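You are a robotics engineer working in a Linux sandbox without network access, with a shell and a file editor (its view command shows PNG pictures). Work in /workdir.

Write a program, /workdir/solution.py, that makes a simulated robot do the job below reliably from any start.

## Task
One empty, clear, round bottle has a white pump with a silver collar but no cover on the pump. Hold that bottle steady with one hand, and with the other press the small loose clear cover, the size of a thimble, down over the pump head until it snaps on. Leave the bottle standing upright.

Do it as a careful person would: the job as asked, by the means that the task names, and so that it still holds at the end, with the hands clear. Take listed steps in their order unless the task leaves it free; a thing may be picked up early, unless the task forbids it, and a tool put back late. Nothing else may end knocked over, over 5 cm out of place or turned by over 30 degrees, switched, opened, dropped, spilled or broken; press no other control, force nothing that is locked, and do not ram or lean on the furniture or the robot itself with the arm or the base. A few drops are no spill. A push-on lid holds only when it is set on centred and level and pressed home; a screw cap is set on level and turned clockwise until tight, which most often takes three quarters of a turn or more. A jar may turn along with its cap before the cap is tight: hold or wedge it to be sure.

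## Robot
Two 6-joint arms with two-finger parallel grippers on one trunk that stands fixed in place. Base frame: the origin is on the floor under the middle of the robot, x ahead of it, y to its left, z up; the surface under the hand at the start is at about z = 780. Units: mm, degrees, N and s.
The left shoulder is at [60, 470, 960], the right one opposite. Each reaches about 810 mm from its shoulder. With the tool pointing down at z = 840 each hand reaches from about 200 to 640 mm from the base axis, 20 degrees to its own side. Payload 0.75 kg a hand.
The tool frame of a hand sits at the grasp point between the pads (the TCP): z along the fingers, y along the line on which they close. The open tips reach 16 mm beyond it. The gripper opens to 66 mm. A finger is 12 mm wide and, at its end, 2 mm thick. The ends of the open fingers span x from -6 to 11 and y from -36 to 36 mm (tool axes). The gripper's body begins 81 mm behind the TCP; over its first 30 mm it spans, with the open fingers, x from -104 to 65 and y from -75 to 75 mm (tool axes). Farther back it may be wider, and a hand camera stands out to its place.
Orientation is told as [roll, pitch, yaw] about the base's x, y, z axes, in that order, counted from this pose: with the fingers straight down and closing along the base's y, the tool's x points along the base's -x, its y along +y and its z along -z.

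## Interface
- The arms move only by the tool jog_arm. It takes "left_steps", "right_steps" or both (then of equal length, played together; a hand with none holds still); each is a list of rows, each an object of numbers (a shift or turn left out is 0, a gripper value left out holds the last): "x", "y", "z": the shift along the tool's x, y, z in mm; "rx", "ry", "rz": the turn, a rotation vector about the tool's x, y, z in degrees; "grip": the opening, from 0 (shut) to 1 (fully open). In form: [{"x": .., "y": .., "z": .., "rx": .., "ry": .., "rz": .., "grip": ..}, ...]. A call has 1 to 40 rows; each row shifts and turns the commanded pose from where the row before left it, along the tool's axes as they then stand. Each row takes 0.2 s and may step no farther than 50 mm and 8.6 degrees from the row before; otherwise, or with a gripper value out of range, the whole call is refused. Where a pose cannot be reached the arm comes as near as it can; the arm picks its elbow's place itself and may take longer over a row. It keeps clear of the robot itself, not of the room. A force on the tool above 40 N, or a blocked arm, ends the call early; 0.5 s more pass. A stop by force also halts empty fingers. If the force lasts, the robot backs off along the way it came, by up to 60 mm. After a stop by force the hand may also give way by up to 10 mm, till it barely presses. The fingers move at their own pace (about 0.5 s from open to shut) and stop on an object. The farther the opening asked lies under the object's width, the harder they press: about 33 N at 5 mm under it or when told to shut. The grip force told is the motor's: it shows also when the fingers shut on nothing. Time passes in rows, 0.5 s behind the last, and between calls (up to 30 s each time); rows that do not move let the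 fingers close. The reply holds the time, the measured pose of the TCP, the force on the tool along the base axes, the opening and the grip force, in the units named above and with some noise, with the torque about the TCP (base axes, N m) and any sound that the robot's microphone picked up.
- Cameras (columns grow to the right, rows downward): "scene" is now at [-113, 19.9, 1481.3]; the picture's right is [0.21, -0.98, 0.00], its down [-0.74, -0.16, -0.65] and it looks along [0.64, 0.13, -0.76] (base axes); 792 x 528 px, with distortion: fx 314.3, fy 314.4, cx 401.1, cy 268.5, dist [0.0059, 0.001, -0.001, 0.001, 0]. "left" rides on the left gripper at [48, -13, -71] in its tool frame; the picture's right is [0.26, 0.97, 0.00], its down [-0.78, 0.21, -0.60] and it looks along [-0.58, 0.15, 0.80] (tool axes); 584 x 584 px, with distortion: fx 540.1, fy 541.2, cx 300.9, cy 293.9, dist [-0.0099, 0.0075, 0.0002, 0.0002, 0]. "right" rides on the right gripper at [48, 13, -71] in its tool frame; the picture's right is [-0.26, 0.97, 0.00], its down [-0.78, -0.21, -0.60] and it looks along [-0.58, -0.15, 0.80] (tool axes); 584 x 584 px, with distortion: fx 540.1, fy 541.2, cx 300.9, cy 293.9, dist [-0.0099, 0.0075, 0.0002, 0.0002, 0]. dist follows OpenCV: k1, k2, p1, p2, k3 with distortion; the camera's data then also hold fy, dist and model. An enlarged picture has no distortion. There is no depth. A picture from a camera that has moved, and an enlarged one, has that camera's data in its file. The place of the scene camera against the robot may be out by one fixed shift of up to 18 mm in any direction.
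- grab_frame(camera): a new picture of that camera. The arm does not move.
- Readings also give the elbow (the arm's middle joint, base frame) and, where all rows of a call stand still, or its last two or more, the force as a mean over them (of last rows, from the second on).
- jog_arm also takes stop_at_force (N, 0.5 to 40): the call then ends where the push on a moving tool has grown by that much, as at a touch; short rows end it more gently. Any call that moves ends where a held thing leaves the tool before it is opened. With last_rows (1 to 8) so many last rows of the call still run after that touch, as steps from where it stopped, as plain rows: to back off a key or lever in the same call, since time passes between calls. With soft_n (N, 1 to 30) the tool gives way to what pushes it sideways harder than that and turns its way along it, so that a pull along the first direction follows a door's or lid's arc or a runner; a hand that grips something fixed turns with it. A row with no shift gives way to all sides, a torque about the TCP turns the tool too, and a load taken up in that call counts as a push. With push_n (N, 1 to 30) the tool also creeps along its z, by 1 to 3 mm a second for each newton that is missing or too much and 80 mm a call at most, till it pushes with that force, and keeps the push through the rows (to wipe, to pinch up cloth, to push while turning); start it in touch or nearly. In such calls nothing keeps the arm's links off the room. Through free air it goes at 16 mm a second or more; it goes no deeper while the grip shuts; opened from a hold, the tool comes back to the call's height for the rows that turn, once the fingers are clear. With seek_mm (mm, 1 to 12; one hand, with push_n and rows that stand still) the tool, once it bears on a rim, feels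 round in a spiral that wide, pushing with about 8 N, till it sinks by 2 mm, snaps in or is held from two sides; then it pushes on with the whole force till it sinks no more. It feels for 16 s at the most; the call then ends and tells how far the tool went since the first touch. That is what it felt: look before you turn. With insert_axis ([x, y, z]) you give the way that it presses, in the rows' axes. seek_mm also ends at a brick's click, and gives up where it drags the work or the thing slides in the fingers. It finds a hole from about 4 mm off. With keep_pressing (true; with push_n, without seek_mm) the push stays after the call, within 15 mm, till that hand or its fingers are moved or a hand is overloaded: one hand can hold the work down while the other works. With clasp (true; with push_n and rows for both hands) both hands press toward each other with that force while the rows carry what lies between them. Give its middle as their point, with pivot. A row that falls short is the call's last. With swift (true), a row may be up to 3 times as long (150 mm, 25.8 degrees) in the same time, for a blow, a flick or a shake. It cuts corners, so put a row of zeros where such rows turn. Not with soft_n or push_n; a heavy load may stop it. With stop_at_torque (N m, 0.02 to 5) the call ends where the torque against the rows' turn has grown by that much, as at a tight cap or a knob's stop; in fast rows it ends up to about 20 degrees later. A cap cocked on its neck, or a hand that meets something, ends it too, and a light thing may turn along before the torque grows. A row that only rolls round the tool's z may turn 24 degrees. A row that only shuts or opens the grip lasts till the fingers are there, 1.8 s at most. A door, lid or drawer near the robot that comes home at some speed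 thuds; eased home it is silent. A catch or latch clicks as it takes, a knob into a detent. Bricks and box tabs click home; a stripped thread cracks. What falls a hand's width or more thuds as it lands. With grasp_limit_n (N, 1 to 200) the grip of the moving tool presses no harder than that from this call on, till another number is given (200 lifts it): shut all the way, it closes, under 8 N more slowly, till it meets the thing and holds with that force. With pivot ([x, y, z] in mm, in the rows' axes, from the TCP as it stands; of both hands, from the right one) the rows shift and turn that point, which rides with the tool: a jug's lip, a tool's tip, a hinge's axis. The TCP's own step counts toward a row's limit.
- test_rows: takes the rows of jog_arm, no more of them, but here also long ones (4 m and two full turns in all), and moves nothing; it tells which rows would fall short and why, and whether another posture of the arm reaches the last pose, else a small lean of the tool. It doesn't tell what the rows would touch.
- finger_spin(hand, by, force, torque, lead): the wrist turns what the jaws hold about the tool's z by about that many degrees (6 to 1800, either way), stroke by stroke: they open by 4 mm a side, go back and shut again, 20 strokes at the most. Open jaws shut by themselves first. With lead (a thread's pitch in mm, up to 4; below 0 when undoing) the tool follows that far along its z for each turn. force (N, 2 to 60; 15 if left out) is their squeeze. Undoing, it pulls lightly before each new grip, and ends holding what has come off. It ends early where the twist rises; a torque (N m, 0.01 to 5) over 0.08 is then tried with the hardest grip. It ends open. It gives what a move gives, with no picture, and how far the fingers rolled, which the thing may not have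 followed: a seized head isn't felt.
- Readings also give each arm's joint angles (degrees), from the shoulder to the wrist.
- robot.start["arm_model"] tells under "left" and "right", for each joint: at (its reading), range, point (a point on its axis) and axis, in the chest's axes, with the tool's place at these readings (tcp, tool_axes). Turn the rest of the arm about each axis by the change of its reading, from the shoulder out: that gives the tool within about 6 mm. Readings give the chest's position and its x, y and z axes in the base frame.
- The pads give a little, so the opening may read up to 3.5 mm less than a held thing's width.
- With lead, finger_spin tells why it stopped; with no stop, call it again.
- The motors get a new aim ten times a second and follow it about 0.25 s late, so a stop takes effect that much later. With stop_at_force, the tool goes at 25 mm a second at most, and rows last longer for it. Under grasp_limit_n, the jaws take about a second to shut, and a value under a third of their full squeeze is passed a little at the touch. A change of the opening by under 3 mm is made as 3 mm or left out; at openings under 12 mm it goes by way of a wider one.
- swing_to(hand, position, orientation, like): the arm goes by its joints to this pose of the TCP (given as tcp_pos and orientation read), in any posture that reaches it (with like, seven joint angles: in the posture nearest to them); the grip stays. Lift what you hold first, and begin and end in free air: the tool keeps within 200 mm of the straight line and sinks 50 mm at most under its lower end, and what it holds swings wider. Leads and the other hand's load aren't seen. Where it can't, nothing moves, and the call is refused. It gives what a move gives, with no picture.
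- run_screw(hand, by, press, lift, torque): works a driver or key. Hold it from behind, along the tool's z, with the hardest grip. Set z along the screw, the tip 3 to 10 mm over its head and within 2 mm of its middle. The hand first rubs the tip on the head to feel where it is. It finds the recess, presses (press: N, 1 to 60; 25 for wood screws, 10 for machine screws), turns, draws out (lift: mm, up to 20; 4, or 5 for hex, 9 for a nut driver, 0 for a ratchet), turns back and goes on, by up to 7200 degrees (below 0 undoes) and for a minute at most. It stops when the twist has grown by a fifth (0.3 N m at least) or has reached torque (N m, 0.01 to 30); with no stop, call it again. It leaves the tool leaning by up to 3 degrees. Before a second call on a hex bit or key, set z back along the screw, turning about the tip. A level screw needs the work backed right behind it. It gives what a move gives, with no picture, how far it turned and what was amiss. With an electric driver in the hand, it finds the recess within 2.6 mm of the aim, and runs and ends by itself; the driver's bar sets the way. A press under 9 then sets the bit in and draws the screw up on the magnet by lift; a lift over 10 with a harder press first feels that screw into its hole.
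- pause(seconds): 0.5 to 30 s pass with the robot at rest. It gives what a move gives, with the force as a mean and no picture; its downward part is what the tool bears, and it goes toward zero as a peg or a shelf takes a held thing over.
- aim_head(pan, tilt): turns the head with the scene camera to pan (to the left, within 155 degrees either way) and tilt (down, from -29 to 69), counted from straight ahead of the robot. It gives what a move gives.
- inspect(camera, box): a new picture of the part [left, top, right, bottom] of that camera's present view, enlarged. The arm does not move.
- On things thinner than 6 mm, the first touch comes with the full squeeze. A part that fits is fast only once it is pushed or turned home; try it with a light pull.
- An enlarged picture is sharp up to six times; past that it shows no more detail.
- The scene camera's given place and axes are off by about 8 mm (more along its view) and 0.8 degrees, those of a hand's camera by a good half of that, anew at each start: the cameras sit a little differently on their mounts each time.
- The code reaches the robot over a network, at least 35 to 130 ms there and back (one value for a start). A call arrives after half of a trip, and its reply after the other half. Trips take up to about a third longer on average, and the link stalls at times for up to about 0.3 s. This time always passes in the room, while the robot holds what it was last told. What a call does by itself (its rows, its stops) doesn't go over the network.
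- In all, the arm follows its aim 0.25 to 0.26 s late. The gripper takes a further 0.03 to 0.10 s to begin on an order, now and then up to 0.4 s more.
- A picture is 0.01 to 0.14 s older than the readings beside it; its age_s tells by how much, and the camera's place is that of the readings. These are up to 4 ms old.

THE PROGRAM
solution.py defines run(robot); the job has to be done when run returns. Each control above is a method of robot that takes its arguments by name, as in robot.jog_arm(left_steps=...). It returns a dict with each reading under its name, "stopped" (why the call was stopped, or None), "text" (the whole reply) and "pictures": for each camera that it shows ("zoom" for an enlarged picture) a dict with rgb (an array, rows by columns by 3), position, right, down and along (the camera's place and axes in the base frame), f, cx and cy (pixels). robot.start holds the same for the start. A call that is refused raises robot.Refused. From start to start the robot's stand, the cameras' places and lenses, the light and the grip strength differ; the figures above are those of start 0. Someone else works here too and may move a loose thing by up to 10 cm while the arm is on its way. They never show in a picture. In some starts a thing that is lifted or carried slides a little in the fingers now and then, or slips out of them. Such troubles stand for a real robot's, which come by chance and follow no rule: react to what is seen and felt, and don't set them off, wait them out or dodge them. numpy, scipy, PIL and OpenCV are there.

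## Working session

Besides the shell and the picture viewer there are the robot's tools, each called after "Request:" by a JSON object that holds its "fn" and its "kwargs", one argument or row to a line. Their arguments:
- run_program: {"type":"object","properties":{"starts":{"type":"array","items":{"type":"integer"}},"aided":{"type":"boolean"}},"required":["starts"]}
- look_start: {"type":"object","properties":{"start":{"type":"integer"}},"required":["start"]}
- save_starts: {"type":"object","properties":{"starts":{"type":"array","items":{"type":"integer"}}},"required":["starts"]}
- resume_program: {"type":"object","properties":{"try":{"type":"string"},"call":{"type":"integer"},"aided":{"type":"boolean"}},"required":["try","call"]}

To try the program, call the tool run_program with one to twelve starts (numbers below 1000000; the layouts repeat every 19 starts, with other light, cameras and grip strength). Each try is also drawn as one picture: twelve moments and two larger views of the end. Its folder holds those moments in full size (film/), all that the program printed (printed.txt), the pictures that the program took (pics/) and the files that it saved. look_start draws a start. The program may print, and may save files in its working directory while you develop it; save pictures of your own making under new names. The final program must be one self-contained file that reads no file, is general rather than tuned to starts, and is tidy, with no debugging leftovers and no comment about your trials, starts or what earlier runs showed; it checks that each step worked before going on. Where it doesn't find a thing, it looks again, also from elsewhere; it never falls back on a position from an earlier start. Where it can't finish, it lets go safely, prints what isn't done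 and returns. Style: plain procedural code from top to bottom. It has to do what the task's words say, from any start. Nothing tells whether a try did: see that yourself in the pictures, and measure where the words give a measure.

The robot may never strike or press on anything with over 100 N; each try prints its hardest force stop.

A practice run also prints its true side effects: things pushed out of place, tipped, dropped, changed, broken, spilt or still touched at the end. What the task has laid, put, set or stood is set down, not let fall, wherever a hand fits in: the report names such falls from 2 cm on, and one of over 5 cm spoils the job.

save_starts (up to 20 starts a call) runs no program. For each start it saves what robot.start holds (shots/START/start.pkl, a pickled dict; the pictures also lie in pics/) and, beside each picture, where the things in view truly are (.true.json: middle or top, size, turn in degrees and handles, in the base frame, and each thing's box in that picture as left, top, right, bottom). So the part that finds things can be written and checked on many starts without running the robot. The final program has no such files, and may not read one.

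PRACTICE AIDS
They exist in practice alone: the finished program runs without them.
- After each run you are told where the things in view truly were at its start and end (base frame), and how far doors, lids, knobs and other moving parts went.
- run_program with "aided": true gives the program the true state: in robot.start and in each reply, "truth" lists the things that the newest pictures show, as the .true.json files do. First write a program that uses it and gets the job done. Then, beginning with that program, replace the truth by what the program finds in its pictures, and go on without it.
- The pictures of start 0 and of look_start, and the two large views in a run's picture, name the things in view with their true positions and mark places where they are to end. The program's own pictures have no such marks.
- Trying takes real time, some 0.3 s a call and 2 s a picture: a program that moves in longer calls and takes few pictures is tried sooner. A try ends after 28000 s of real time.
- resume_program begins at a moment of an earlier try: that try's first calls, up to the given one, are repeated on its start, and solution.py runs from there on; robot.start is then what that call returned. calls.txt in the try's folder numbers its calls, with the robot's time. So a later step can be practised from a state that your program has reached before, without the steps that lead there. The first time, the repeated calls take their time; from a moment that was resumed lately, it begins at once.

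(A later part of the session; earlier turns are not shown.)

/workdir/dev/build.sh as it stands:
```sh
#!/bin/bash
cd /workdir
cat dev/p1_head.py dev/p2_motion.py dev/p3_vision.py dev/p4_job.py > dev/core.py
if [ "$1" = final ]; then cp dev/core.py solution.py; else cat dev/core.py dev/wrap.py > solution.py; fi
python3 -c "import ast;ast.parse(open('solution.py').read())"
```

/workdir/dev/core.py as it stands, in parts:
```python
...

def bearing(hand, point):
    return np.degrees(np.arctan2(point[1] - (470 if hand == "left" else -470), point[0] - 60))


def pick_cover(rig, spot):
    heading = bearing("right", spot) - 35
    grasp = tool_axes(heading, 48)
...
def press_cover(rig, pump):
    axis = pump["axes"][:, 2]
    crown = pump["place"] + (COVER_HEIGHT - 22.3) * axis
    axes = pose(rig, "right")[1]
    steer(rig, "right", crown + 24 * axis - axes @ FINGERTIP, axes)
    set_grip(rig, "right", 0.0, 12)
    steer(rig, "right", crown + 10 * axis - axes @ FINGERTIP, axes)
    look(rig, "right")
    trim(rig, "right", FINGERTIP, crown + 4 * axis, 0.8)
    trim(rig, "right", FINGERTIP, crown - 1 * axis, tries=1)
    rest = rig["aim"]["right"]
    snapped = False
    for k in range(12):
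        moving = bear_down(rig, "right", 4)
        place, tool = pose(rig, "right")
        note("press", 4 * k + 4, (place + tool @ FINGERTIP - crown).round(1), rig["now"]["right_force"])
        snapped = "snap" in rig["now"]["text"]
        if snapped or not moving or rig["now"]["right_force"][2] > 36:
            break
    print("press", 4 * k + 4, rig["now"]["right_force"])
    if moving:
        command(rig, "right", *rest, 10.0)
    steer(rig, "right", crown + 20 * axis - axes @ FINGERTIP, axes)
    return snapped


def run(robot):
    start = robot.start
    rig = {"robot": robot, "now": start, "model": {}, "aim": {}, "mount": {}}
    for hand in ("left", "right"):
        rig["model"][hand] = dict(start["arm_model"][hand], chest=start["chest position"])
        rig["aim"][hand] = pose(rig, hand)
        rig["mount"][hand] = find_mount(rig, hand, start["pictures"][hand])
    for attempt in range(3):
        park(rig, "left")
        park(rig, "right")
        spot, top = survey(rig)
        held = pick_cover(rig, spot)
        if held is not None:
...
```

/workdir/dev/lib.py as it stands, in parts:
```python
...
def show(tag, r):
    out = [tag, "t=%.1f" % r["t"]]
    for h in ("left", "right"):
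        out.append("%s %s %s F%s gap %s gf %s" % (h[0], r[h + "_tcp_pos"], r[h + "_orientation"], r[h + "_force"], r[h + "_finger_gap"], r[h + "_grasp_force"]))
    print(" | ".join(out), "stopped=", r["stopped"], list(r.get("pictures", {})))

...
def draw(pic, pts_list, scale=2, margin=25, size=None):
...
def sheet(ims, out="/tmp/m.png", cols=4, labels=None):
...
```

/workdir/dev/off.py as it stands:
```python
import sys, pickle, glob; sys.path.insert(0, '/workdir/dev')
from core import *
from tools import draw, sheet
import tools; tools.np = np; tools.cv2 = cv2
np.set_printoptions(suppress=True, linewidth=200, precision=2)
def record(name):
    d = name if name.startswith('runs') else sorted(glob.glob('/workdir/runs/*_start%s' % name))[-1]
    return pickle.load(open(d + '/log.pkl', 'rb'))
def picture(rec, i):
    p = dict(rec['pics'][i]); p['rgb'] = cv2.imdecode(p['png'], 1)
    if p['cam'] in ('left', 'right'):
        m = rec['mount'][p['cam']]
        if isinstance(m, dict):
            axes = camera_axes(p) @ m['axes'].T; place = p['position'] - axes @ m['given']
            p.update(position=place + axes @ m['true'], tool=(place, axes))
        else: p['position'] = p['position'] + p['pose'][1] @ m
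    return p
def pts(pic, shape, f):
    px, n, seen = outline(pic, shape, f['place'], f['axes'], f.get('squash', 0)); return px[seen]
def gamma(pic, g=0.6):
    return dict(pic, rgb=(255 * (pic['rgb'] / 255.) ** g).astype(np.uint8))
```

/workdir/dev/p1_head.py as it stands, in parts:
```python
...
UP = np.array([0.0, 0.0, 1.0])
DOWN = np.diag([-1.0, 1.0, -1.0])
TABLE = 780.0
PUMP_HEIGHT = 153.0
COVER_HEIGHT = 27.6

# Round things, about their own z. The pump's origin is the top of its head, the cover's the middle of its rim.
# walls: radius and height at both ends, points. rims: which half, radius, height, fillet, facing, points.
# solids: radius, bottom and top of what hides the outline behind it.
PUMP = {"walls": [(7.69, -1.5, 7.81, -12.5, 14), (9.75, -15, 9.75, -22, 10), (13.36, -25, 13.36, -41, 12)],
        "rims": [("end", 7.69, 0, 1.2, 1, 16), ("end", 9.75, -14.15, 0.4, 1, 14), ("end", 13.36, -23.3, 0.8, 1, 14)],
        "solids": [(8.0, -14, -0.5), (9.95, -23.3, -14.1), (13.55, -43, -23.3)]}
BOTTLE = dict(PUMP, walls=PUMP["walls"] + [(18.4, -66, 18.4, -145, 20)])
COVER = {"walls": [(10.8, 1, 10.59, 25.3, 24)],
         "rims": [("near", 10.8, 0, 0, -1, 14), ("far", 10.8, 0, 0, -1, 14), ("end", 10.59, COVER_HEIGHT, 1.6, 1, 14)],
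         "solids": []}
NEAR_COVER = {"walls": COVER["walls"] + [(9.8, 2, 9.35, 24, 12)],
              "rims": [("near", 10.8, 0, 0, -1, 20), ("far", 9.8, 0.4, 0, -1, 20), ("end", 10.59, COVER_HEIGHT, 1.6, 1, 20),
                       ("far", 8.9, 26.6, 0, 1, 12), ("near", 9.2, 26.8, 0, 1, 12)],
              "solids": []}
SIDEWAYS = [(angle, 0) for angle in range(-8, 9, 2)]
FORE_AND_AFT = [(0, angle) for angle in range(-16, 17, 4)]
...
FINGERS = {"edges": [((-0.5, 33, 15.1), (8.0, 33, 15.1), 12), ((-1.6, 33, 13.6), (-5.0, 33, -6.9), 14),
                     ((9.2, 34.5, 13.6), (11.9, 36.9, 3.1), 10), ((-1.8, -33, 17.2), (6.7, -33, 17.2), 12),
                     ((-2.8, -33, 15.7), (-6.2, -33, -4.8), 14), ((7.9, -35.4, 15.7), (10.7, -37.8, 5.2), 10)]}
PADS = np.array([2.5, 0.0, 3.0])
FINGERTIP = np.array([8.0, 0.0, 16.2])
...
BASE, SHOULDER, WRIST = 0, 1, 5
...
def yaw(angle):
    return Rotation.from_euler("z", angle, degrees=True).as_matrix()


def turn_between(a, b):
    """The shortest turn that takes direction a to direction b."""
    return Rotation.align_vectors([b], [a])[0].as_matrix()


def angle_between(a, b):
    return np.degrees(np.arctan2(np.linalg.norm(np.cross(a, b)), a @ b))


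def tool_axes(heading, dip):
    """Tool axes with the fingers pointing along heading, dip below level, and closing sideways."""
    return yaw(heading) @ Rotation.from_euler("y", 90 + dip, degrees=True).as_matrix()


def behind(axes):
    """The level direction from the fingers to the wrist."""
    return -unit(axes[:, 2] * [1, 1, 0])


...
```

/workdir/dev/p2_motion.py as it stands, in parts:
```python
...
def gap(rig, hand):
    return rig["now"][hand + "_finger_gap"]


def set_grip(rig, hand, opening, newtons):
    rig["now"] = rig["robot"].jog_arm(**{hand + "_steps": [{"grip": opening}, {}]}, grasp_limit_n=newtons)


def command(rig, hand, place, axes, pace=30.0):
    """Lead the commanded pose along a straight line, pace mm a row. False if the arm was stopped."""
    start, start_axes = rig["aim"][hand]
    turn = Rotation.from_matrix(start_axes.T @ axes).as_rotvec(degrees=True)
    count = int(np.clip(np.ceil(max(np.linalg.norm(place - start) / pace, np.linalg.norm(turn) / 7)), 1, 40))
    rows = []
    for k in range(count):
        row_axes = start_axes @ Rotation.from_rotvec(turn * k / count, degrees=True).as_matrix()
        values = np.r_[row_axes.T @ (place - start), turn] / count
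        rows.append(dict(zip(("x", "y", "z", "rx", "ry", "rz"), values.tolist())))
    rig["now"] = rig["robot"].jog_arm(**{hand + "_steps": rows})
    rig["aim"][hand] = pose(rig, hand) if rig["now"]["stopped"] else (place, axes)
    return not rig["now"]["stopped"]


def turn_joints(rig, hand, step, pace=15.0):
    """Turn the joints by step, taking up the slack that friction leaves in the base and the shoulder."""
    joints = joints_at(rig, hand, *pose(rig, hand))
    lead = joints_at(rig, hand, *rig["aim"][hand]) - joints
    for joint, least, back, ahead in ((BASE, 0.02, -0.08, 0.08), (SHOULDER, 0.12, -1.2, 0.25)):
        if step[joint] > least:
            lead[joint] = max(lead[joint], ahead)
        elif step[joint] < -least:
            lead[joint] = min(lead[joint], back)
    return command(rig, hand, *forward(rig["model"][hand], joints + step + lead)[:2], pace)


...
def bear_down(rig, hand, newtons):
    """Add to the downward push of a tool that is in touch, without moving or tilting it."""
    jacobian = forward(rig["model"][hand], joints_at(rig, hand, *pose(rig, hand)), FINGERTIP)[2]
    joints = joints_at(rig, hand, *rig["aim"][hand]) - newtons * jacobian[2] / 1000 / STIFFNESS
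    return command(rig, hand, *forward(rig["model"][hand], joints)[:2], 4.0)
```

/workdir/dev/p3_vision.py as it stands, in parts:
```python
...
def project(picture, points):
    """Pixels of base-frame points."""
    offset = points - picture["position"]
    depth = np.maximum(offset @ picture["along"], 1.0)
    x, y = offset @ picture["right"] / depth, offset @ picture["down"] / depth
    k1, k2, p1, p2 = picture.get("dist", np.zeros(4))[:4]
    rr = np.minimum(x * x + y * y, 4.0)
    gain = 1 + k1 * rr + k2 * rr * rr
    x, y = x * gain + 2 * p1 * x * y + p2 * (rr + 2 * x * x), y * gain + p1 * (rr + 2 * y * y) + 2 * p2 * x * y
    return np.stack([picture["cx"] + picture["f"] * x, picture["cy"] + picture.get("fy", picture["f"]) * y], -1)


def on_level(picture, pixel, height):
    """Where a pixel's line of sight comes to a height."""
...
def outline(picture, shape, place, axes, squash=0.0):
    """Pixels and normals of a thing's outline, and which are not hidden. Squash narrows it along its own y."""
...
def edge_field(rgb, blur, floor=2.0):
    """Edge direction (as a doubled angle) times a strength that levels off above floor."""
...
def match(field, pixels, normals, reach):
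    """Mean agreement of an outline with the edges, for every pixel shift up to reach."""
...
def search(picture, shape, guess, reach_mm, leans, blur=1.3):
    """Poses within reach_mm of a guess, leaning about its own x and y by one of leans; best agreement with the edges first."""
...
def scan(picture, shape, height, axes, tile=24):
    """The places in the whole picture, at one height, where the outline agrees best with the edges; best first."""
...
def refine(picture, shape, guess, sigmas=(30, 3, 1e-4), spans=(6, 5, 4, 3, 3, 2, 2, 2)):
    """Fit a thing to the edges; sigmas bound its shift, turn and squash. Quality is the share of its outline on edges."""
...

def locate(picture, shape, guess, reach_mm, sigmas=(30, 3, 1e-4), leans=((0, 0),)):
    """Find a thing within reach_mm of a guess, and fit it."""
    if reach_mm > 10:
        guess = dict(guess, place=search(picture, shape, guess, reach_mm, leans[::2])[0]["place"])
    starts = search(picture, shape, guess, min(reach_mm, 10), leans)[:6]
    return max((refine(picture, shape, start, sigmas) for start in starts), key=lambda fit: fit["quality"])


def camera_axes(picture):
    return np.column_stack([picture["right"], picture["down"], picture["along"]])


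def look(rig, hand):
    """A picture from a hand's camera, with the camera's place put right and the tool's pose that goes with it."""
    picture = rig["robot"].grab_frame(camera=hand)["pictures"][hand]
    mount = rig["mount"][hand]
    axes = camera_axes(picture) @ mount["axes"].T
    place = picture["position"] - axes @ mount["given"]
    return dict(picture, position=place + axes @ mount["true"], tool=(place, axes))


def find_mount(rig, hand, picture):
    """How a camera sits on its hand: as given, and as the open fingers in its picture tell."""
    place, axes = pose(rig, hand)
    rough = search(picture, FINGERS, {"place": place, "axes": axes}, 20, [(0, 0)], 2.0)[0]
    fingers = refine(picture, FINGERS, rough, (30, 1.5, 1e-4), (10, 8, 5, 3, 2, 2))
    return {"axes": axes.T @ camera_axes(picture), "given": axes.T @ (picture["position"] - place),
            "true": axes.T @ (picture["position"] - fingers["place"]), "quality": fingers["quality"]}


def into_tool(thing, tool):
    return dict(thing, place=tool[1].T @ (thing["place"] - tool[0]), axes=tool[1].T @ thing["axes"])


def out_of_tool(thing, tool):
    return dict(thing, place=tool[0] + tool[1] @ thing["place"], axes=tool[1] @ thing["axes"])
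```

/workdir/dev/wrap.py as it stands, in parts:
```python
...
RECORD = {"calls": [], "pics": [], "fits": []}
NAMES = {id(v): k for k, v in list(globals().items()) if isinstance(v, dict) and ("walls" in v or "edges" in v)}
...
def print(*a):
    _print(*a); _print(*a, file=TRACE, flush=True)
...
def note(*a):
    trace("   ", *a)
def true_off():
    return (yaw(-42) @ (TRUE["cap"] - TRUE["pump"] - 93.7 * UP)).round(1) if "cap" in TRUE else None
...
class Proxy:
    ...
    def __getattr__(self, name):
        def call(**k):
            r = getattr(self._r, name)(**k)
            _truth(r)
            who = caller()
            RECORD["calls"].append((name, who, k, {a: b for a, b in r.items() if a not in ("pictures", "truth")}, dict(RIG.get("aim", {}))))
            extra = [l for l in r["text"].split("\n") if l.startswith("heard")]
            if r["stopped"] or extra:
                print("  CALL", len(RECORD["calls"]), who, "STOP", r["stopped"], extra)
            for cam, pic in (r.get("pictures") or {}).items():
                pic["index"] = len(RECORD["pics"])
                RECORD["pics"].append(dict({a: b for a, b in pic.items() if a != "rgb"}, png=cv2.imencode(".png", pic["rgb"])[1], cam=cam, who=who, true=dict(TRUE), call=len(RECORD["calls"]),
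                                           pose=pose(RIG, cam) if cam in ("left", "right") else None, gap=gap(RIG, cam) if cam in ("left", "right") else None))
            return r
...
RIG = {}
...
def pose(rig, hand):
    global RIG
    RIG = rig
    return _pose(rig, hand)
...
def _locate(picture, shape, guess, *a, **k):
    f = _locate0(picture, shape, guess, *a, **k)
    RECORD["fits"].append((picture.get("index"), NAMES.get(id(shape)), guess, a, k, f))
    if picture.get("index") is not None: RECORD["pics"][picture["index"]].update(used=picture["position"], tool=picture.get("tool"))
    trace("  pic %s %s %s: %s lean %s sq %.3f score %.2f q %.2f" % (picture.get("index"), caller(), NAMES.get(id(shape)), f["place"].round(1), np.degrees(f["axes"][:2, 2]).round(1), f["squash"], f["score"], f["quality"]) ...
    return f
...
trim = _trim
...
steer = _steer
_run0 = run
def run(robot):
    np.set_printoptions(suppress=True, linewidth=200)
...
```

```bash
cd /workdir && cp dev/p4_job.py dev/old/p4_v1.py && python3 - <<'E'
s=open('dev/p1_head.py').read()
s=s.replace('''SIDEWAYS = [''','''CROWN = {"walls": [(10.65, 17, 10.59, 25.3, 10)], "rims": [("end", 10.59, COVER_HEIGHT, 1.6, 1, 20)], "solids": []}

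# Leans to try, about a thing's own x and y.
UPRIGHT = [(0, 0)]
SIDEWAYS = [''')
s=s.replace('''COVER_HEIGHT = 27.6
''','''COVER_HEIGHT = 27.6
SNAPPED_DEPTH = 23.1  # a cover whose rim lies farther below the pump's top is home
CLEAR_HEIGHT = 1050.0
COVER_GRIP, BOTTLE_GRIP, MOST_PUSH = 12, 15, 36  # newtons
LOOKOUTS = np.array([[440.0, -20.0, TABLE], [440.0, -240.0, TABLE], [440.0, 200.0, TABLE], [300.0, -20.0, TABLE]])
''')
open('dev/p1_head.py','w').write(s)

s=open('dev/p2_motion.py').read()
s=s.replace('''def set_grip(rig, hand, opening, newtons):
    rig["now"] = rig["robot"].jog_arm(**{hand + "_steps": [{"grip": opening}, {}]}, grasp_limit_n=newtons)
''','''def jog(rig, hand, rows, **options):
    """Play rows on one hand, let the arm settle, and listen for the cover's snap."""
    rig["now"] = rig["robot"].jog_arm(**{hand + "_steps": rows + [{}, {}]}, **options)
    rig["snap"] = rig["snap"] or "snap" in rig["now"]["text"]
    if rig["now"]["stopped"]:
        rig["aim"][hand] = pose(rig, hand)
    return not rig["now"]["stopped"]


def set_grip(rig, hand, opening):
    jog(rig, hand, [{"grip": opening}], grasp_limit_n=BOTTLE_GRIP if hand == "left" else COVER_GRIP)
''')
s=s.replace(", 1, 40))",", 1, 38))")
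s=s.replace('''    rig["now"] = rig["robot"].jog_arm(**{hand + "_steps": rows})
    rig["aim"][hand] = pose(rig, hand) if rig["now"]["stopped"] else (place, axes)
    return not rig["now"]["stopped"]
''','''    rig["aim"][hand] = (place, axes)
    return jog(rig, hand, rows)
''')
s=s.replace('''    for joint, least, back, ahead in ((BASE, 0.02, -0.08, 0.08), (SHOULDER, 0.12, -1.2, 0.25)):
        if step[joint] > least:
            lead[joint] = max(lead[joint], ahead)
        elif step[joint] < -least:
            lead[joint] = min(lead[joint], back)
''','''    for joint, least, back, ahead, most in ((BASE, 0.02, -0.08, 0.08, 1.0), (SHOULDER, 0.12, -1.4, 0.3, 0.9)):
        if step[joint] > least:
            lead[joint] = np.clip(lead[joint], ahead, most)
        elif step[joint] < -least:
            lead[joint] = min(lead[joint], back)
''')
s+='''def withdraw(rig, hand):
    """Draw a hand back along its fingers, then up and aside, out of the scene camera's way."""
    place, axes = pose(rig, hand)
    if place[2] < CLEAR_HEIGHT - 50:
        place = place - 80 * axes[:, 2] + 20 * UP
        command(rig, hand, place, axes)
        command(rig, hand, np.r_[place[:2], CLEAR_HEIGHT], axes)
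    command(rig, hand, np.array([300.0, 270.0 * SIDE[hand], CLEAR_HEIGHT]), DOWN)


'''
open('dev/p2_motion.py','w').write(s)

s=open('dev/p1_head.py').read()
s=s.replace('''TABLE = 780.0
''','''SIDE = {"left": 1, "right": -1}
TABLE = 780.0
''')
s=s.replace('''def behind(axes):''','''def bearing(hand, point):
    """The heading from a hand's shoulder to a point."""
    return np.degrees(np.arctan2(point[1] - 470 * SIDE[hand], point[0] - 60))


def behind(axes):''')
open('dev/p1_head.py','w').write(s)

s=open('dev/p3_vision.py').read()
s=s.replace("leans=((0, 0),)):","leans=UPRIGHT):").replace("20, [(0, 0)], 2.0)","20, UPRIGHT, 2.0)")
old=s[s.index('def camera_axes'):s.index('def into_tool')]
new='''def cover_depth(picture, pump):
    """How far below the pump's top the rim of a cover on it lies. None if there is no cover."""
    field = edge_field(picture["rgb"], 1.0)
    depths = np.arange(10, 26, 0.1)
    scores = [match(field, *outline(picture, CROWN, pump["place"] - depth * pump["axes"][:, 2], pump["axes"])[:2], 0).max()
              for depth in depths]
    return depths[np.argmax(scores)] if max(scores) > 0.55 else None


def find_mount(rig, hand, picture):
    """Where a camera sits in its tool's frame, as the open fingers in its picture tell."""
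    place, axes = pose(rig, hand)
    rough = search(picture, FINGERS, {"place": place, "axes": axes}, 20, UPRIGHT, 2.0)[0]
    fingers = refine(picture, FINGERS, rough, (30, 1.5, 1e-4), (10, 8, 5, 3, 2, 2))
    return axes.T @ (picture["position"] - fingers["place"])


def look(rig, hand):
    """A picture from a hand's camera, placed by the tool's measured pose."""
    place, axes = pose(rig, hand)
    picture = rig["robot"].grab_frame(camera=hand)["pictures"][hand]
    return dict(picture, position=place + axes @ rig["mount"][hand])


'''
s=s.replace(old,new)
open('dev/p3_vision.py','w').write(s)
E
cat > dev/p4_job.py <<'E'
# ---------------------------------------------------------------- finding things on the table

def zoom_on(rig, point):
    """An enlarged scene picture round a point."""
    way = point - rig["robot"].start["pictures"]["scene"]["position"]
    pan, tilt = np.degrees([np.arctan2(way[1], way[0]), np.arctan2(-way[2], np.hypot(*way[:2]))])
    rig["now"] = rig["robot"].aim_head(pan=float(pan), tilt=float(min(tilt, 68)))
    picture = rig["robot"].grab_frame(camera="scene")["pictures"]["scene"]
    middle, half = project(picture, point), picture["f"] * np.array([0.36, 0.24])
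    box = np.clip([middle - half, middle + half], 0, picture["rgb"].shape[1::-1])
    return rig["robot"].inspect(camera="scene", box=box.astype(int).ravel().tolist())["pictures"]["zoom"]


def view_of(rig, camera, point):
    """A picture of the table round a point, from the head or from a hand held above it."""
    if camera == "scene":
        return zoom_on(rig, point + 40 * UP)
    command(rig, camera, np.array([point[0] - 170, point[1] + 50 * SIDE[camera], CLEAR_HEIGHT]), DOWN)
    return look(rig, camera)


def rate(picture, shape, score, place):
    """How sure a place found by scan is, from 0 to 1."""
    return (score + refine(picture, shape, {"place": place, "axes": np.eye(3)}, (5, 1, 1e-4), (2, 2, 2))["quality"]) / 2


def find_bottle(rig):
    """The top of the bare pump, or None."""
    for camera in ("scene", "left"):
        for point in LOOKOUTS:
            picture = view_of(rig, camera, point)
            found = [(rate(picture, BOTTLE, *item), item[1]) for item in scan(picture, PUMP, TABLE + PUMP_HEIGHT, np.eye(3))]
            merit, top = max(found, key=lambda item: item[0], default=(0, None))
            if merit > 0.68:
                return top
    return None


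def find_cover(rig, top):
    """The place where the loose cover stands, or None."""
    for camera in ("scene", "right"):
        for point in LOOKOUTS:
            picture = view_of(rig, camera, point)
            behind_pump = on_level(picture, project(picture, top - 20 * UP), TABLE)
            found = [(rate(picture, COVER, *item), item[1]) for item in scan(picture, COVER, TABLE, np.eye(3))
                     if np.linalg.norm(item[1] - behind_pump) > 50]
            merit, spot = max(found, key=lambda item: item[0], default=(0, None))
            if merit > 0.72:
                return spot
    return None


# ---------------------------------------------------------------- the job

def close_in(rig, hand, shape, thing, grasp, height, stages):
    """Bring the open pads round a standing thing at a height on its axis, looking before each stage. None if it is not seen."""
    for reach, away, above in stages + [(6, None, None)]:
        thing = locate(look(rig, hand), shape, thing, reach, leans=SIDEWAYS)
        if thing["quality"] < 0.62:
            return None
        level = turn_between(UP, thing["axes"][:, 2])
        if away is not None:
            steer(rig, hand, thing["place"] + level @ ((height + above) * UP + away * behind(grasp) - grasp @ PADS), level @ grasp)
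    return thing


def squash_at(rig):
    """By what share the right fingers narrow the cover."""
    return float(np.clip((21.1 - gap(rig, "right")) / 21.6, 0, 0.2))


def has_cover(rig):
    return 15 < gap(rig, "right") < 24


def pick_cover(rig, spot, heading):
    """Take the standing cover in the right hand. Its pose in the tool's frame, or None."""
    grasp = tool_axes(heading, 48)
    command(rig, "right", spot + 100 * behind(grasp) + 70 * UP, grasp)
    cover = close_in(rig, "right", COVER, {"place": spot, "axes": yaw(heading)}, grasp, 19, [(60, 45, 31), (12, 15, 14), (8, 0, 0)])
    if cover is None:
        return None
    trim(rig, "right", PADS, cover["place"] + 19 * cover["axes"][:, 2], 1.0, 2.0)
    set_grip(rig, "right", 0.0)
    cover = locate(look(rig, "right"), COVER, dict(cover, squash=squash_at(rig)), 4, (30, 3, 0.02))
    if not has_cover(rig) or cover["quality"] < 0.62:
        return None
    place, axes = rig["picked_at"] = pose(rig, "right")
    steer(rig, "right", place + 25 * UP, axes)
    command(rig, "right", place + (PUMP_HEIGHT + 40) * UP, axes)
    return into_tool(cover, (place, axes))


def hold_bottle(rig, top, heading):
    """Take the bottle in the left hand where it stands. The top of its pump, or None."""
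    grasp = tool_axes(heading, 3)
    command(rig, "left", top + 140 * behind(grasp) + 20 * UP, tool_axes(heading + 8, 20))
    command(rig, "left", top + 110 * behind(grasp) - 55 * UP, grasp)
    bottle = close_in(rig, "left", BOTTLE, {"place": top, "axes": yaw(heading)}, grasp, -74, [(60, 45, 0), (12, 12, 0), (8, 0, 0)])
    if bottle is None:
        return None
    trim(rig, "left", PADS, bottle["place"] - 74 * bottle["axes"][:, 2], 1.2, 5.0)
    set_grip(rig, "left", 0.0)
    return bottle["place"] if 30 < gap(rig, "left") < 40 else None


def see_held(rig, picture, held):
    """The cover's pose in the tool's frame, renewed if it has slid in the fingers."""
    guess = dict(out_of_tool(held, pose(rig, "right")), squash=squash_at(rig))
    still = refine(picture, NEAR_COVER, guess, (0.2, 0.5, 0.01), (2, 2))
    moved = locate(picture, NEAR_COVER, guess, 10, (30, 4, 0.01), FORE_AND_AFT)
    return into_tool(moved, pose(rig, "right")) if moved["quality"] > still["quality"] + 0.1 else held


def set_cover(rig, top):
    """Lower the held cover over the pump head and let go. The pump's pose, or None."""
    heading = bearing("right", top)
    grasp = tool_axes(heading, 48)
    command(rig, "right", top + 55 * behind(grasp) + 30 * UP - grasp @ rig["held"]["place"], grasp)
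    pump = {"place": top, "axes": yaw(heading)}
    for reach, away, above in ((50, 15, 18), (8, 0, 11)):
        picture = look(rig, "right")
        pump = locate(picture, PUMP, pump, reach, leans=SIDEWAYS)
        if not has_cover(rig) or pump["quality"] < 0.62:
            return None
        held = rig["held"] = see_held(rig, picture, rig["held"])
        axes = pose(rig, "right")[1]
        axes = turn_between(axes @ held["axes"][:, 2], pump["axes"][:, 2]) @ axes
        steer(rig, "right", pump["place"] + above * pump["axes"][:, 2] + away * behind(grasp) - axes @ held["place"], axes)
    height = above
    for attempt in range(16):
        picture = look(rig, "right")
        if not has_cover(rig):
            return None
        pump = locate(picture, PUMP, pump, 3, (30, 2 if height > 0 else 0.2, 1e-4))
        held = rig["held"] = see_held(rig, picture, rig["held"])
        offset = pump["axes"].T @ (out_of_tool(held, pose(rig, "right"))["place"] - pump["place"])
        aside, height = np.hypot(*offset[:2]), offset[2]
        if height < -18:
            break
        if height < -2:
            goal, tries = max(height - 9, -21), 2
        elif height > 5 or aside > 0.7 + attempt / 20:
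            goal, tries = 3, 4
        else:
            goal, tries = -4, 1
        trim(rig, "right", held["place"], pump["place"] + goal * pump["axes"][:, 2], tries=tries)
    if height > -8:
        return None
    set_grip(rig, "right", 0.6)
    return pump


def lift_clear(rig, crown, axes):
    """Raise the right fingertips well above the cover's crown."""
    for _ in range(4):
        steer(rig, "right", crown + 20 * UP - axes @ FINGERTIP, axes)
        place, tool = pose(rig, "right")
        if (place + tool @ FINGERTIP)[2] > crown[2] + 9:
            break


def press_cover(rig, pump, depth):
    """Press on the cover's crown with the shut right fingertips, ever harder, until it snaps."""
    axis, axes = pump["axes"][:, 2], pose(rig, "right")[1]
    crown = pump["place"] + (COVER_HEIGHT - depth) * axis
    lift_clear(rig, crown, axes)
    set_grip(rig, "right", 0.0)
    trim(rig, "right", FINGERTIP, crown + 4 * axis, 0.8, tries=6)
    trim(rig, "right", FINGERTIP, crown - axis, tries=1)
    rest = rig["aim"]["right"]
    for _ in range(12):
        if not bear_down(rig, "right", 4) or rig["snap"] or rig["now"]["right_force"][2] > MOST_PUSH:
            break
    command(rig, "right", *rest, 10.0)
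    lift_clear(rig, crown, axes)
    set_grip(rig, "right", 0.6)


def see_seat(rig, pump):
    """The pump's pose, and the depth of the cover on it or None."""
    picture = look(rig, "right")
    seen = locate(picture, PUMP, pump, 8, (30, 0.5, 1e-4))
    return (seen, cover_depth(picture, seen)) if seen["quality"] > 0.5 else (pump, None)


def let_go(rig, hand):
    set_grip(rig, hand, 1.0)
    withdraw(rig, hand)


def put_back(rig):
    """Stand the held cover where it was picked up."""
    place, axes = rig["picked_at"]
    command(rig, "right", place + (PUMP_HEIGHT + 40) * UP, axes)
    command(rig, "right", place + 25 * UP, axes)
    steer(rig, "right", place + UP, axes)


def do_job(rig):
    """What is left undone, or None."""
    for turn in (0, 10, -5, 20, 5, 15):
        let_go(rig, "left")
        if not has_cover(rig):
            let_go(rig, "right")
            top = find_bottle(rig)
            spot = None if top is None else find_cover(rig, top)
            if spot is None:
                return "the %s was not found, so the cover is not on" % ("bottle" if top is None else "cover")
            rig["held"] = pick_cover(rig, spot, bearing("right", spot) - 35 + turn)
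            if rig["held"] is None:
                set_grip(rig, "right", 1.0)
                continue
        withdraw(rig, "right")
        top = find_bottle(rig)
        if top is None:
            return "the bottle was not found, so the cover is not on"
        top = hold_bottle(rig, top, bearing("left", top) + 15 + turn)
        pump = None if top is None else set_cover(rig, top)
        if pump is None:
            withdraw(rig, "right")
            continue
        pump, depth = see_seat(rig, pump)
        for _ in range(3):
            if depth is None:
                break
            press_cover(rig, pump, depth)
            pump, depth = see_seat(rig, pump)
            if depth is not None and (rig["snap"] or depth > SNAPPED_DEPTH):
                let_go(rig, "left")
                return None if see_seat(rig, pump)[1] else "the bottle was not seen standing after it was let go"
        if depth is not None:
            return "the cover sits on the pump but has not snapped on"
    return "the cover could not be set on the pump"


def run(robot):
    start = robot.start
    rig = {"robot": robot, "now": start, "snap": False, "model": {}, "aim": {}, "mount": {}}
    for hand in SIDE:
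        rig["model"][hand] = dict(start["arm_model"][hand], chest=start["chest position"])
        rig["aim"][hand] = pose(rig, hand)
        rig["mount"][hand] = find_mount(rig, hand, start["pictures"][hand])
    undone = do_job(rig)
    let_go(rig, "left")
    if has_cover(rig):
        put_back(rig)
    let_go(rig, "right")
    print("Not done: " + undone if undone else "Done: the cover is on and the bottle stands.")
E
python3 - <<'E'
s=open('/workdir/dev/wrap.py').read()
s=s.replace('''_run0 = run
''','''def _logged(name, show):
    f0 = globals()[name]
    def _f(*a, **k):
        out = f0(*a, **k); show(out, *a); return out
    globals()[name] = _f
def _show_held(out, rig, picture, held):
    if out is not held:
        d = held["axes"].T @ (out["place"] - held["place"]); ang = angle_between(out["axes"][:, 2], held["axes"][:, 2])
        (print if np.linalg.norm(d) > 0.9 or ang > 3 else trace)("SLID", d.round(1), round(ang, 1), "pic", picture["index"])
    last = [f for f in RECORD["fits"] if f[1] == "PUMP"][-1][5]
    note("off", (last["axes"].T @ (out_of_tool(out, pose(rig, "right"))["place"] - last["place"])).round(1), "true", true_off(), "gap", gap(rig, "right"))
_logged("see_held", _show_held)
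_logged("see_seat", lambda out, *a: note("seat", out[1], true_off()))
_logged("rate", lambda out, p, sh, score, place: out > 0.55 and note("rate", NAMES[id(sh)], "%.2f %.2f" % (out, score), place.round(0)))
_logged("bear_down", lambda out, rig, *a: note("press", rig["now"]["right_force"], rig["now"]["right_tcp_pos"]))
_logged("press_cover", lambda out, rig, *a: print("pressed", sum("bear_down" in c[1] for c in RECORD["calls"]), rig["snap"]))
for _n in ("pick_cover", "hold_bottle", "set_cover", "find_cover", "find_bottle"):
    _logged(_n, lambda out, *a, n=_n: print(n, "FAILED call", len(RECORD["calls"])) if out is None else note(n, "ok", out["place"].round(1) if isinstance(out, dict) else out.round(1), gap(RIG, "left"), gap(RIG, "right")))
_run0 = run
''')
s=s.replace('''            if r["stopped"] or extra:
                print(''','''            if r["stopped"] or extra:
                (trace if extra == ["heard: snap"] and not r["stopped"] else print)(''')
s=s.replace(''', tool=picture.get("tool"))''',''')''')
open('/workdir/dev/wrap.py','w').write(s)
s=open('/workdir/dev/off.py').read()
s=s.replace('''        else: p['position'] = p['position'] + p['pose'][1] @ m''','''        else: p.update(position=p['pose'][0] + p['pose'][1] @ m, tool=p['pose'])''')
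s=s.replace("def record(","def camera_axes(p): return np.column_stack([p['right'], p['down'], p['along']])\ndef record(")
open('/workdir/dev/off.py','w').write(s)
E
dev/build.sh
```

```text
(no output)
```

Request:
{"fn": "run_program", "kwargs": {
  "starts": [14,21],
  "aided": true
}}

```text
start 14: the program ran to its end; ended at 289 s after 175 calls; force stops 0; side effects: none; picture: runs/013_start14/film.png
truly, at the start (base frame, mm): round bottle middle [500.0, -70.0, 843.0], turned -90.0 degrees; treatment pump middle [500.0, -70.0, 853.0], turned -90.0 degrees; clear round bottle pump head middle [500.0, -70.0, 925.0], slid to -0.0 (shut 0.0, open 5.0); overcap middle [340.0, -100.0, 794.0], turned -90.0 degrees; round bottle middle [517.0, 111.0, 799.0], turned 2.0 degrees; overcap middle [627.0, -447.0, 927.0], turned -90.0 degrees; clear lotion sample bottle pump head middle [627.0, -447.0, 929.0], slid to -0.0 (shut 0.0, open 5.0); treatment pump middle [627.0, -447.0, 857.0], turned -90.0 degrees; round bottle middle [555.0, 111.0, 799.0], turned 2.0 degrees; drip tray middle [575.0, -395.0, 791.0], turned -90.0 degrees; round bottle middle [593.0, 112.0, 799.0], turned 1.0 degrees; lotion sample bottle middle [627.0, -447.0, 846.0], turned -90.0 degrees
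truly, at the end (base frame, mm): round bottle middle [502.0, -71.0, 843.0], turned -90.0 degrees; treatment pump middle [502.0, -71.0, 853.0], turned -90.0 degrees; overcap middle [341.0, -101.0, 794.0], turned -89.0 degrees; clear round bottle pump head middle [502.0, -71.0, 925.0], slid to -0.0 (shut 0.0, open 5.0); short treatment pump middle [503.0, 435.0, 848.0], turned -78.0 degrees; square bottle middle [503.0, 435.0, 838.0], turned -78.0 degrees; round bottle middle [517.0, 111.0, 799.0], turned 2.0 degrees; round bottle middle [555.0, 111.0, 799.0], turned 2.0 degrees; slim bottle middle [595.0, 410.0, 854.0], turned -90.0 degrees; overcap middle [627.0, -447.0, 927.0], turned -90.0 degrees; clear lotion sample bottle pump head middle [627.0, -447.0, 929.0], slid to -0.0 (shut 0.0, open 5.0); treatment pump middle [627.0, -447.0, 857.0], turned -90.0 degrees; drip tray middle [575.0, -395.0, 791.0], turned -90.0 degrees; slim bottle middle [585.0, 475.0, 854.0], turned -90.0 degrees; round bottle middle [593.0, 112.0, 799.0], turned 1.0 degrees; brown slim bottle pump head middle [590.0, 545.0, 948.0], slid to -0.0 (shut 0.0, open 5.0)
truly, parts that move: clear round bottle pump head slides from 0 (shut) to 5 (open) mm: -0 at the start, -0 to -0 on the way, -0 at the end; clear lotion sample bottle pump head slides from 0 (shut) to 5 (open) mm: -0 at the start, -0 to -0 on the way, -0 at the end; brown slim bottle pump head slides from 0 (shut) to 5 (open) mm: -0 at the start, -0 to -0 on the way, -0 at the end
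set_cover FAILED call 45
set_cover FAILED call 68
set_cover FAILED call 91
set_cover FAILED call 114
set_cover FAILED call 138
set_cover FAILED call 161
  MOVED cap [344. -98. 826.] -> [ 341. -102.  795.] tilt 1 call 171
Not done: the cover could not be set on the pump
END [ 341. -101.  794.] 0 [502. -71. 853.] 0 calls 175 pics 51

start 21: the program ran to its end; ended at 137 s after 96 calls; force stops 0; side effects: none; picture: runs/013_start21/film.png
truly, at the start (base frame, mm): round bottle middle [500.0, -70.0, 843.0], turned -90.0 degrees; treatment pump middle [500.0, -70.0, 853.0], turned -90.0 degrees; clear round bottle pump head middle [500.0, -70.0, 925.0], slid to -0.0 (shut 0.0, open 5.0); overcap middle [340.0, -100.0, 794.0], turned -90.0 degrees; round bottle middle [517.0, 111.0, 799.0], turned 2.0 degrees; round bottle middle [555.0, 111.0, 799.0], turned 2.0 degrees; round bottle middle [593.0, 112.0, 799.0], turned 1.0 degrees; round bottle middle [630.0, 114.0, 799.0], turned -179.0 degrees; overcap middle [503.0, 435.0, 914.0], turned -78.0 degrees; clear square bottle pump head middle [503.0, 435.0, 916.0], slid to -0.0 (shut 0.0, open 5.0); short treatment pump middle [503.0, 435.0, 848.0], turned -78.0 degrees; square bottle middle [503.0, 435.0, 838.0], turned -78.0 degrees
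truly, at the end (base frame, mm): round bottle middle [502.0, -69.0, 843.0], turned -89.0 degrees; treatment pump middle [502.0, -69.0, 853.0], turned -89.0 degrees; overcap middle [502.0, -69.0, 923.0], turned -63.0 degrees; clear round bottle pump head middle [502.0, -69.0, 925.0], slid to -0.0 (shut 0.0, open 5.0); square bottle middle [503.0, 435.0, 838.0], turned -78.0 degrees; round bottle middle [517.0, 111.0, 799.0], turned 2.0 degrees; slim bottle middle [595.0, 410.0, 854.0], turned -90.0 degrees; round bottle middle [555.0, 111.0, 799.0], turned 2.0 degrees; treatment pump middle [627.0, -447.0, 857.0], turned -90.0 degrees; drip tray middle [575.0, -395.0, 791.0], turned -90.0 degrees; round bottle middle [593.0, 112.0, 799.0], turned 1.0 degrees; brown slim bottle pump head middle [590.0, 545.0, 948.0], slid to -0.0 (shut 0.0, open 5.0); medium treatment pump middle [590.0, 545.0, 864.0], turned -90.0 degrees; lotion sample bottle middle [627.0, -447.0, 846.0], turned -90.0 degrees; round bottle middle [630.0, 114.0, 799.0], turned -179.0 degrees
truly, parts that move: clear round bottle pump head slides from 0 (shut) to 5 (open) mm: -0 at the start, -0 to -0 on the way, -0 at the end; clear square bottle pump head slides from 0 (shut) to 5 (open) mm: -0 at the start, -0 to -0 on the way, -0 at the end; clear lotion sample bottle pump head slides from 0 (shut) to 5 (open) mm: -0 at the start, -0 to -0 on the way, -0 at the end; brown slim bottle pump head slides from 0 (shut) to 5 (open) mm: -0 at the start, -0 to -0 on the way, -0 at the end
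SLID [ 1.4 -0.1 -6.9] 0.4 pic 15
pressed 5 True
Done: the cover is on and the bottle stands.
END [502. -69. 923.] 0 [502. -69. 853.] 0 calls 96 pics 28
```

```bash
cd /workdir && sed -n '1,48p' runs/013_start14/trace.txt | cut -c1-150; echo; sed -n '/hold_bottle ok/,$p' runs/013_start21/trace.txt | grep -v see_held | cut -c1-150; cat > /tmp/a.py <<'E'
import sys; sys.path.insert(0,'/workdir/dev')
from off import *
ims=[];lab=[]
for s in (14,21):
    r=record('runs/013_start%d'%s)
    for f in [f for f in r['fits'] if f[1]=='PUMP'][:3]:
        p=picture(r,f[0])
        im=draw(gamma(p,0.8),[(pts(p,PUMP,f[5]),(255,0,0)),(pts(p,PUMP,f[2])[::2],(0,255,0))],margin=600,size=500)
        ims.append(im); lab.append((s,f[0]))
sheet(ims,cols=3,labels=lab)
E
python3 /tmp/a.py
```

```text
  TRUTH cap [340.0, -100.0, 794.0] tilt 0
  TRUTH pump [500.0, -70.0, 853.0] tilt 0
    rate BOTTLE 0.82 0.82 [502. -76. 933.]
    find_bottle ok [502.  -75.9 933. ] 66.0 66.0
    rate COVER 0.91 0.92 [ 333. -104.  780.]
    rate COVER 0.55 0.60 [600.  58. 780.]
    rate COVER 0.58 0.60 [642.  60. 780.]
    rate COVER 0.62 0.56 [548. -89. 780.]
    rate COVER 0.60 0.43 [561.  58. 780.]
    find_cover ok [ 332.8 -103.8  780. ] 66.0 66.0
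  pic 4 do_job/pick_cover/close_in COVER: [ 337.2 -121.4  771.6] lean [ 5.  -3.1] sq -0.000 score 0.81 q 0.91
      steer miss [1.8 7.8 2.6] [1.  0.2 0.4] call 13
  pic 5 do_job/pick_cover/close_in COVER: [ 342.5 -116.5  778. ] lean [ 5.1 -2.9] sq -0.000 score 0.91 q 0.93
      steer miss [-0.7 -2.9 -1.4] [-0.1 -0.2  0.1] call 15
  pic 6 do_job/pick_cover/close_in COVER: [ 340.7 -111.8  779.1] lean [ 5.3 -3.2] sq -0.000 score 0.87 q 0.92
      steer miss [1.6 2.2 0.6] [ 0.4 -0.1 -0. ] call 17
  pic 7 do_job/pick_cover/close_in COVER: [ 341.5 -112.2  779.2] lean [ 5.  -3.4] sq -0.000 score 0.88 q 0.93
      trim [2.3 1.7 0.7] -> [0.2 0.9 0.8] in 3 call 21
  pic 8 do_job/pick_cover COVER: [ 341.7 -112.   779.6] lean [ 5.  -3.4] sq 0.044 score 0.85 q 0.91
  TRUTH cap [340.0, -100.0, 818.0] tilt 1
      steer miss [ 0.7 -0.8  1.4] [-0.2 -0.  -0.4] call 24
  TRUTH cap [343.0, -108.0, 974.0] tilt 2
    pick_cover ok [14.6 -0.2 17.1] 66.0 20.4
  TRUTH cap [302.0, -131.0, 1048.0] tilt 3
  TRUTH cap [302.0, -129.0, 1042.0] tilt 2
  TRUTH cap [298.0, -273.0, 1037.0] tilt 37
    rate BOTTLE 0.80 0.83 [502. -76. 933.]
    find_bottle ok [502.  -75.9 933. ] 66.0 20.4
  pic 11 do_job/hold_bottle/close_in BOTTLE: [522.8 -42.8 942. ] lean [0.1 4.6] sq 0.000 score 0.68 q 0.94
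      steer miss [-0.5  0.9 -2. ] [ 0.1  0.2 -0.1] call 35
  pic 12 do_job/hold_bottle/close_in BOTTLE: [523.5 -46.4 943.4] lean [-0.5  5.1] sq 0.000 score 0.70 q 0.89
      steer miss [2.2 1.3 2. ] [-0.1 -0.2  0.1] call 37
  pic 13 do_job/hold_bottle/close_in BOTTLE: [522.6 -48.1 941.5] lean [-0.1  5.1] sq 0.000 score 0.56 q 0.80
      steer miss [-1.3 -2.4  0.2] [ 0.1  0.2 -0. ] call 39
  pic 14 do_job/hold_bottle/close_in BOTTLE: [522.5 -48.6 941.3] lean [-0.1  5.1] sq -0.000 score 0.69 q 0.86
      trim [-1.4 -2.8  0. ] -> [-0.4  0.6 -4.1] in 2 call 42
    hold_bottle ok [522.5 -48.6 941.3] 35.2 20.4
  TRUTH cap [476.0, -80.0, 984.0] tilt 7
  pic 15 do_job/set_cover PUMP: [572.4 -35.6 962.8] lean [ 1.2 -1.2] sq -0.000 score 0.47 q 0.43
set_cover FAILED call 45
  TRUTH cap [442.0, -116.0, 1054.0] tilt 7
  TRUTH cap [440.0, -117.0, 1035.0] tilt 7
  TRUTH cap [304.0, -269.0, 1038.0] tilt 37
    rate BOTTLE 0.80 0.84 [500. -76. 933.]
    find_bottle ok [499.8 -75.7 933. ] 66.0 20.4
  pic 18 do_job/hold_bottle/close_in BOTTLE: [520.  -40.1 939.6] lean [-1.3  4.3] sq -0.000 score 0.66 q 0.94
      steer miss [-0.8 -0.7 -2.8] [ 0.2  0.3 -0.2] call 60
  pic 19 do_job/hold_bottle/close_in BOTTLE: [521.7 -44.5 942. ] lean [-1.3  4.8] sq -0.000 score 0.67 q 0.82

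    hold_bottle ok [491.2 -78.5 933.3] 35.3 19.9
  TRUTH cap [452.0, -121.0, 967.0] tilt 3
  pic 15 do_job/set_cover PUMP: [496.5 -61.8 942.8] lean [-2.8  1.7] sq -0.000 score 0.74 q 0.85
SLID [ 1.4 -0.1 -6.9] 0.4 pic 15
    off [-71.7  -8.3  16.9] true [-71.2  -5.9  20.3] gap 19.9
  TRUTH cap [488.0, -75.0, 968.0] tilt 0
      steer miss [ 0.9 -1.7  0.2] [-0.4  0.2 -0.3] call 44
  pic 16 do_job/set_cover PUMP: [498.6 -61.9 941.4] lean [-3.5  1.5] sq -0.000 score 0.62 q 0.89
    off [-15.5   3.3  19.9] true [-13.7   4.2  21.3] gap 19.9
  TRUTH cap [500.0, -66.0, 959.0] tilt 0
      steer miss [ 1.5 -1.1  1.1] [-0.  -0.4 -0.1] call 46
  pic 17 do_job/set_cover PUMP: [498.5 -62.2 940.3] lean [-3.9  1.2] sq -0.000 score 0.49 q 0.88
    off [-0.1  2.1 11. ] true [ 1.3  2.9 12.3] gap 19.9
  TRUTH cap [503.0, -68.0, 951.0] tilt 1
      trim [ 2.1 -1.7 -7.9] -> [-0.4 -0.5 -0.2] in 4 call 51
  pic 18 do_job/set_cover PUMP: [498.1 -62.  940.2] lean [-4.   1.1] sq -0.000 score 0.65 q 0.91
    off [ 0.9 -0.3  3.3] true [2.1 0.8 4.3] gap 21.0
      trim [-0.9 -0.4 -0.4] -> [ 0.2 -0.3  0.6] in 2 call 54
  pic 19 do_job/set_cover PUMP: [497.8 -62.3 940.2] lean [-4.  1.] sq -0.000 score 0.66 q 0.90
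    off [0.5 0.4 2.4] true [2.1 0.8 3.3] gap 21.0
  TRUTH cap [500.0, -69.0, 945.0] tilt 2
      trim [ 0.4 -0.7 -6.4] -> [ 1.8  1.  -0.9] in 1 call 56
  pic 20 do_job/set_cover PUMP: [497.6 -62.4 939.8] lean [-3.7  1. ] sq -0.000 score 0.70 q 0.88
    off [-1.8  0.3 -2.5] true [-0.7  0.7 -1.7] gap 21.0
  TRUTH cap [502.0, -68.0, 935.0] tilt 3
      trim [ 2.1  0.8 -8.9] -> [0.5 0.1 1.1] in 2 call 59
  pic 21 do_job/set_cover PUMP: [496.8 -62.2 939.6] lean [-3.7  0.9] sq -0.000 score 0.74 q 0.83
    off [  0.   -0.3 -12.5] true [  1.4   0.1 -11.7] gap 21.0
      trim [ 0.3  0.1 -8.5] -> [-1.6 -1.2 -6. ] in 2 call 62
  pic 22 do_job/set_cover PUMP: [497.4 -61.9 939.5] lean [-3.6  0.9] sq -0.000 score 0.52 q 0.78
    off [  1.5  -0.3 -15. ] true [  2.1   0.8 -14.7] gap 21.0
      trim [-1.  -0.9 -6.1] -> [-0.4 -1.  -5.6] in 2 call 65
  pic 23 do_job/set_cover PUMP: [497.3 -61.9 939.4] lean [-3.5  0.8] sq -0.000 score 0.64 q 0.71
    off [  1.3   0.  -15.3] true [  2.1   0.8 -14.7] gap 21.0
  TRUTH cap [502.0, -68.0, 925.0] tilt 4
      trim [-0.6 -1.  -5.7] -> [0.7 0.5 1.2] in 2 call 68
  pic 24 do_job/set_cover PUMP: [496.9 -62.2 939. ] lean [-3.5  0.8] sq -0.000 score 0.74 q 0.81
    off [ -0.4   0.1 -21.9] true [  1.4   0.1 -21.7] gap 21.0
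  TRUTH cap [501.0, -69.0, 925.0] tilt 0
    set_cover ok [496.9 -62.2 939. ] 35.3 39.9
  pic 25 do_job/see_seat PUMP: [496.8 -62.  939. ] lean [-3.3  0.7] sq 0.000 score 0.65 q 0.72
    seat 22.399999999999956 [ -0.7   0.7 -21.7]
      steer miss [ 1.7  1.6 10.4] [ 0.6 -0.7 -0.2] call 72
      trim [ 1.9  0.7 -7.2] -> [-0.5 -0.1 -0.9] in 2 call 75
      trim [-0.2 -0.1 -5.9] -> [-1.   0.1 -1.3] in 1 call 76
    press [-2.8, -1.9, 9.8] [494.5, -63.3, 961.8]
    press [-11.5, -10.7, 9.0] [494.3, -62.6, 961.5]
    press [-4.2, -5.6, 15.2] [494.5, -62.1, 961.3]
    press [-9.5, -9.9, 14.7] [494.1, -61.7, 960.7]
  CALL 81 press_cover/bear_down/command/jog STOP None ['heard: snap']
    press [-7.9, -7.2, 19.7] [494.3, -62.1, 959.9]
      steer miss [2.1 0.2 8.3] [ 0.9 -0.9 -0.3] call 83
pressed 5 True
  pic 26 do_job/see_seat PUMP: [499.8 -62.3 939.9] lean [-3.4  0.9] sq 0.000 score 0.68 q 0.85
    seat 23.59999999999995 [  0.    0.  -22.7]
  pic 27 do_job/see_seat PUMP: [500.2 -62.5 940.1] lean [-3.5  0.9] sq 0.000 score 0.49 q 0.85
    seat 23.89999999999995 [  0.    0.  -23.7]
Done: the cover is on and the bottle stands.
END [502. -69. 923.] 0 [502. -69. 853.] 0 calls 96 pics 28
```

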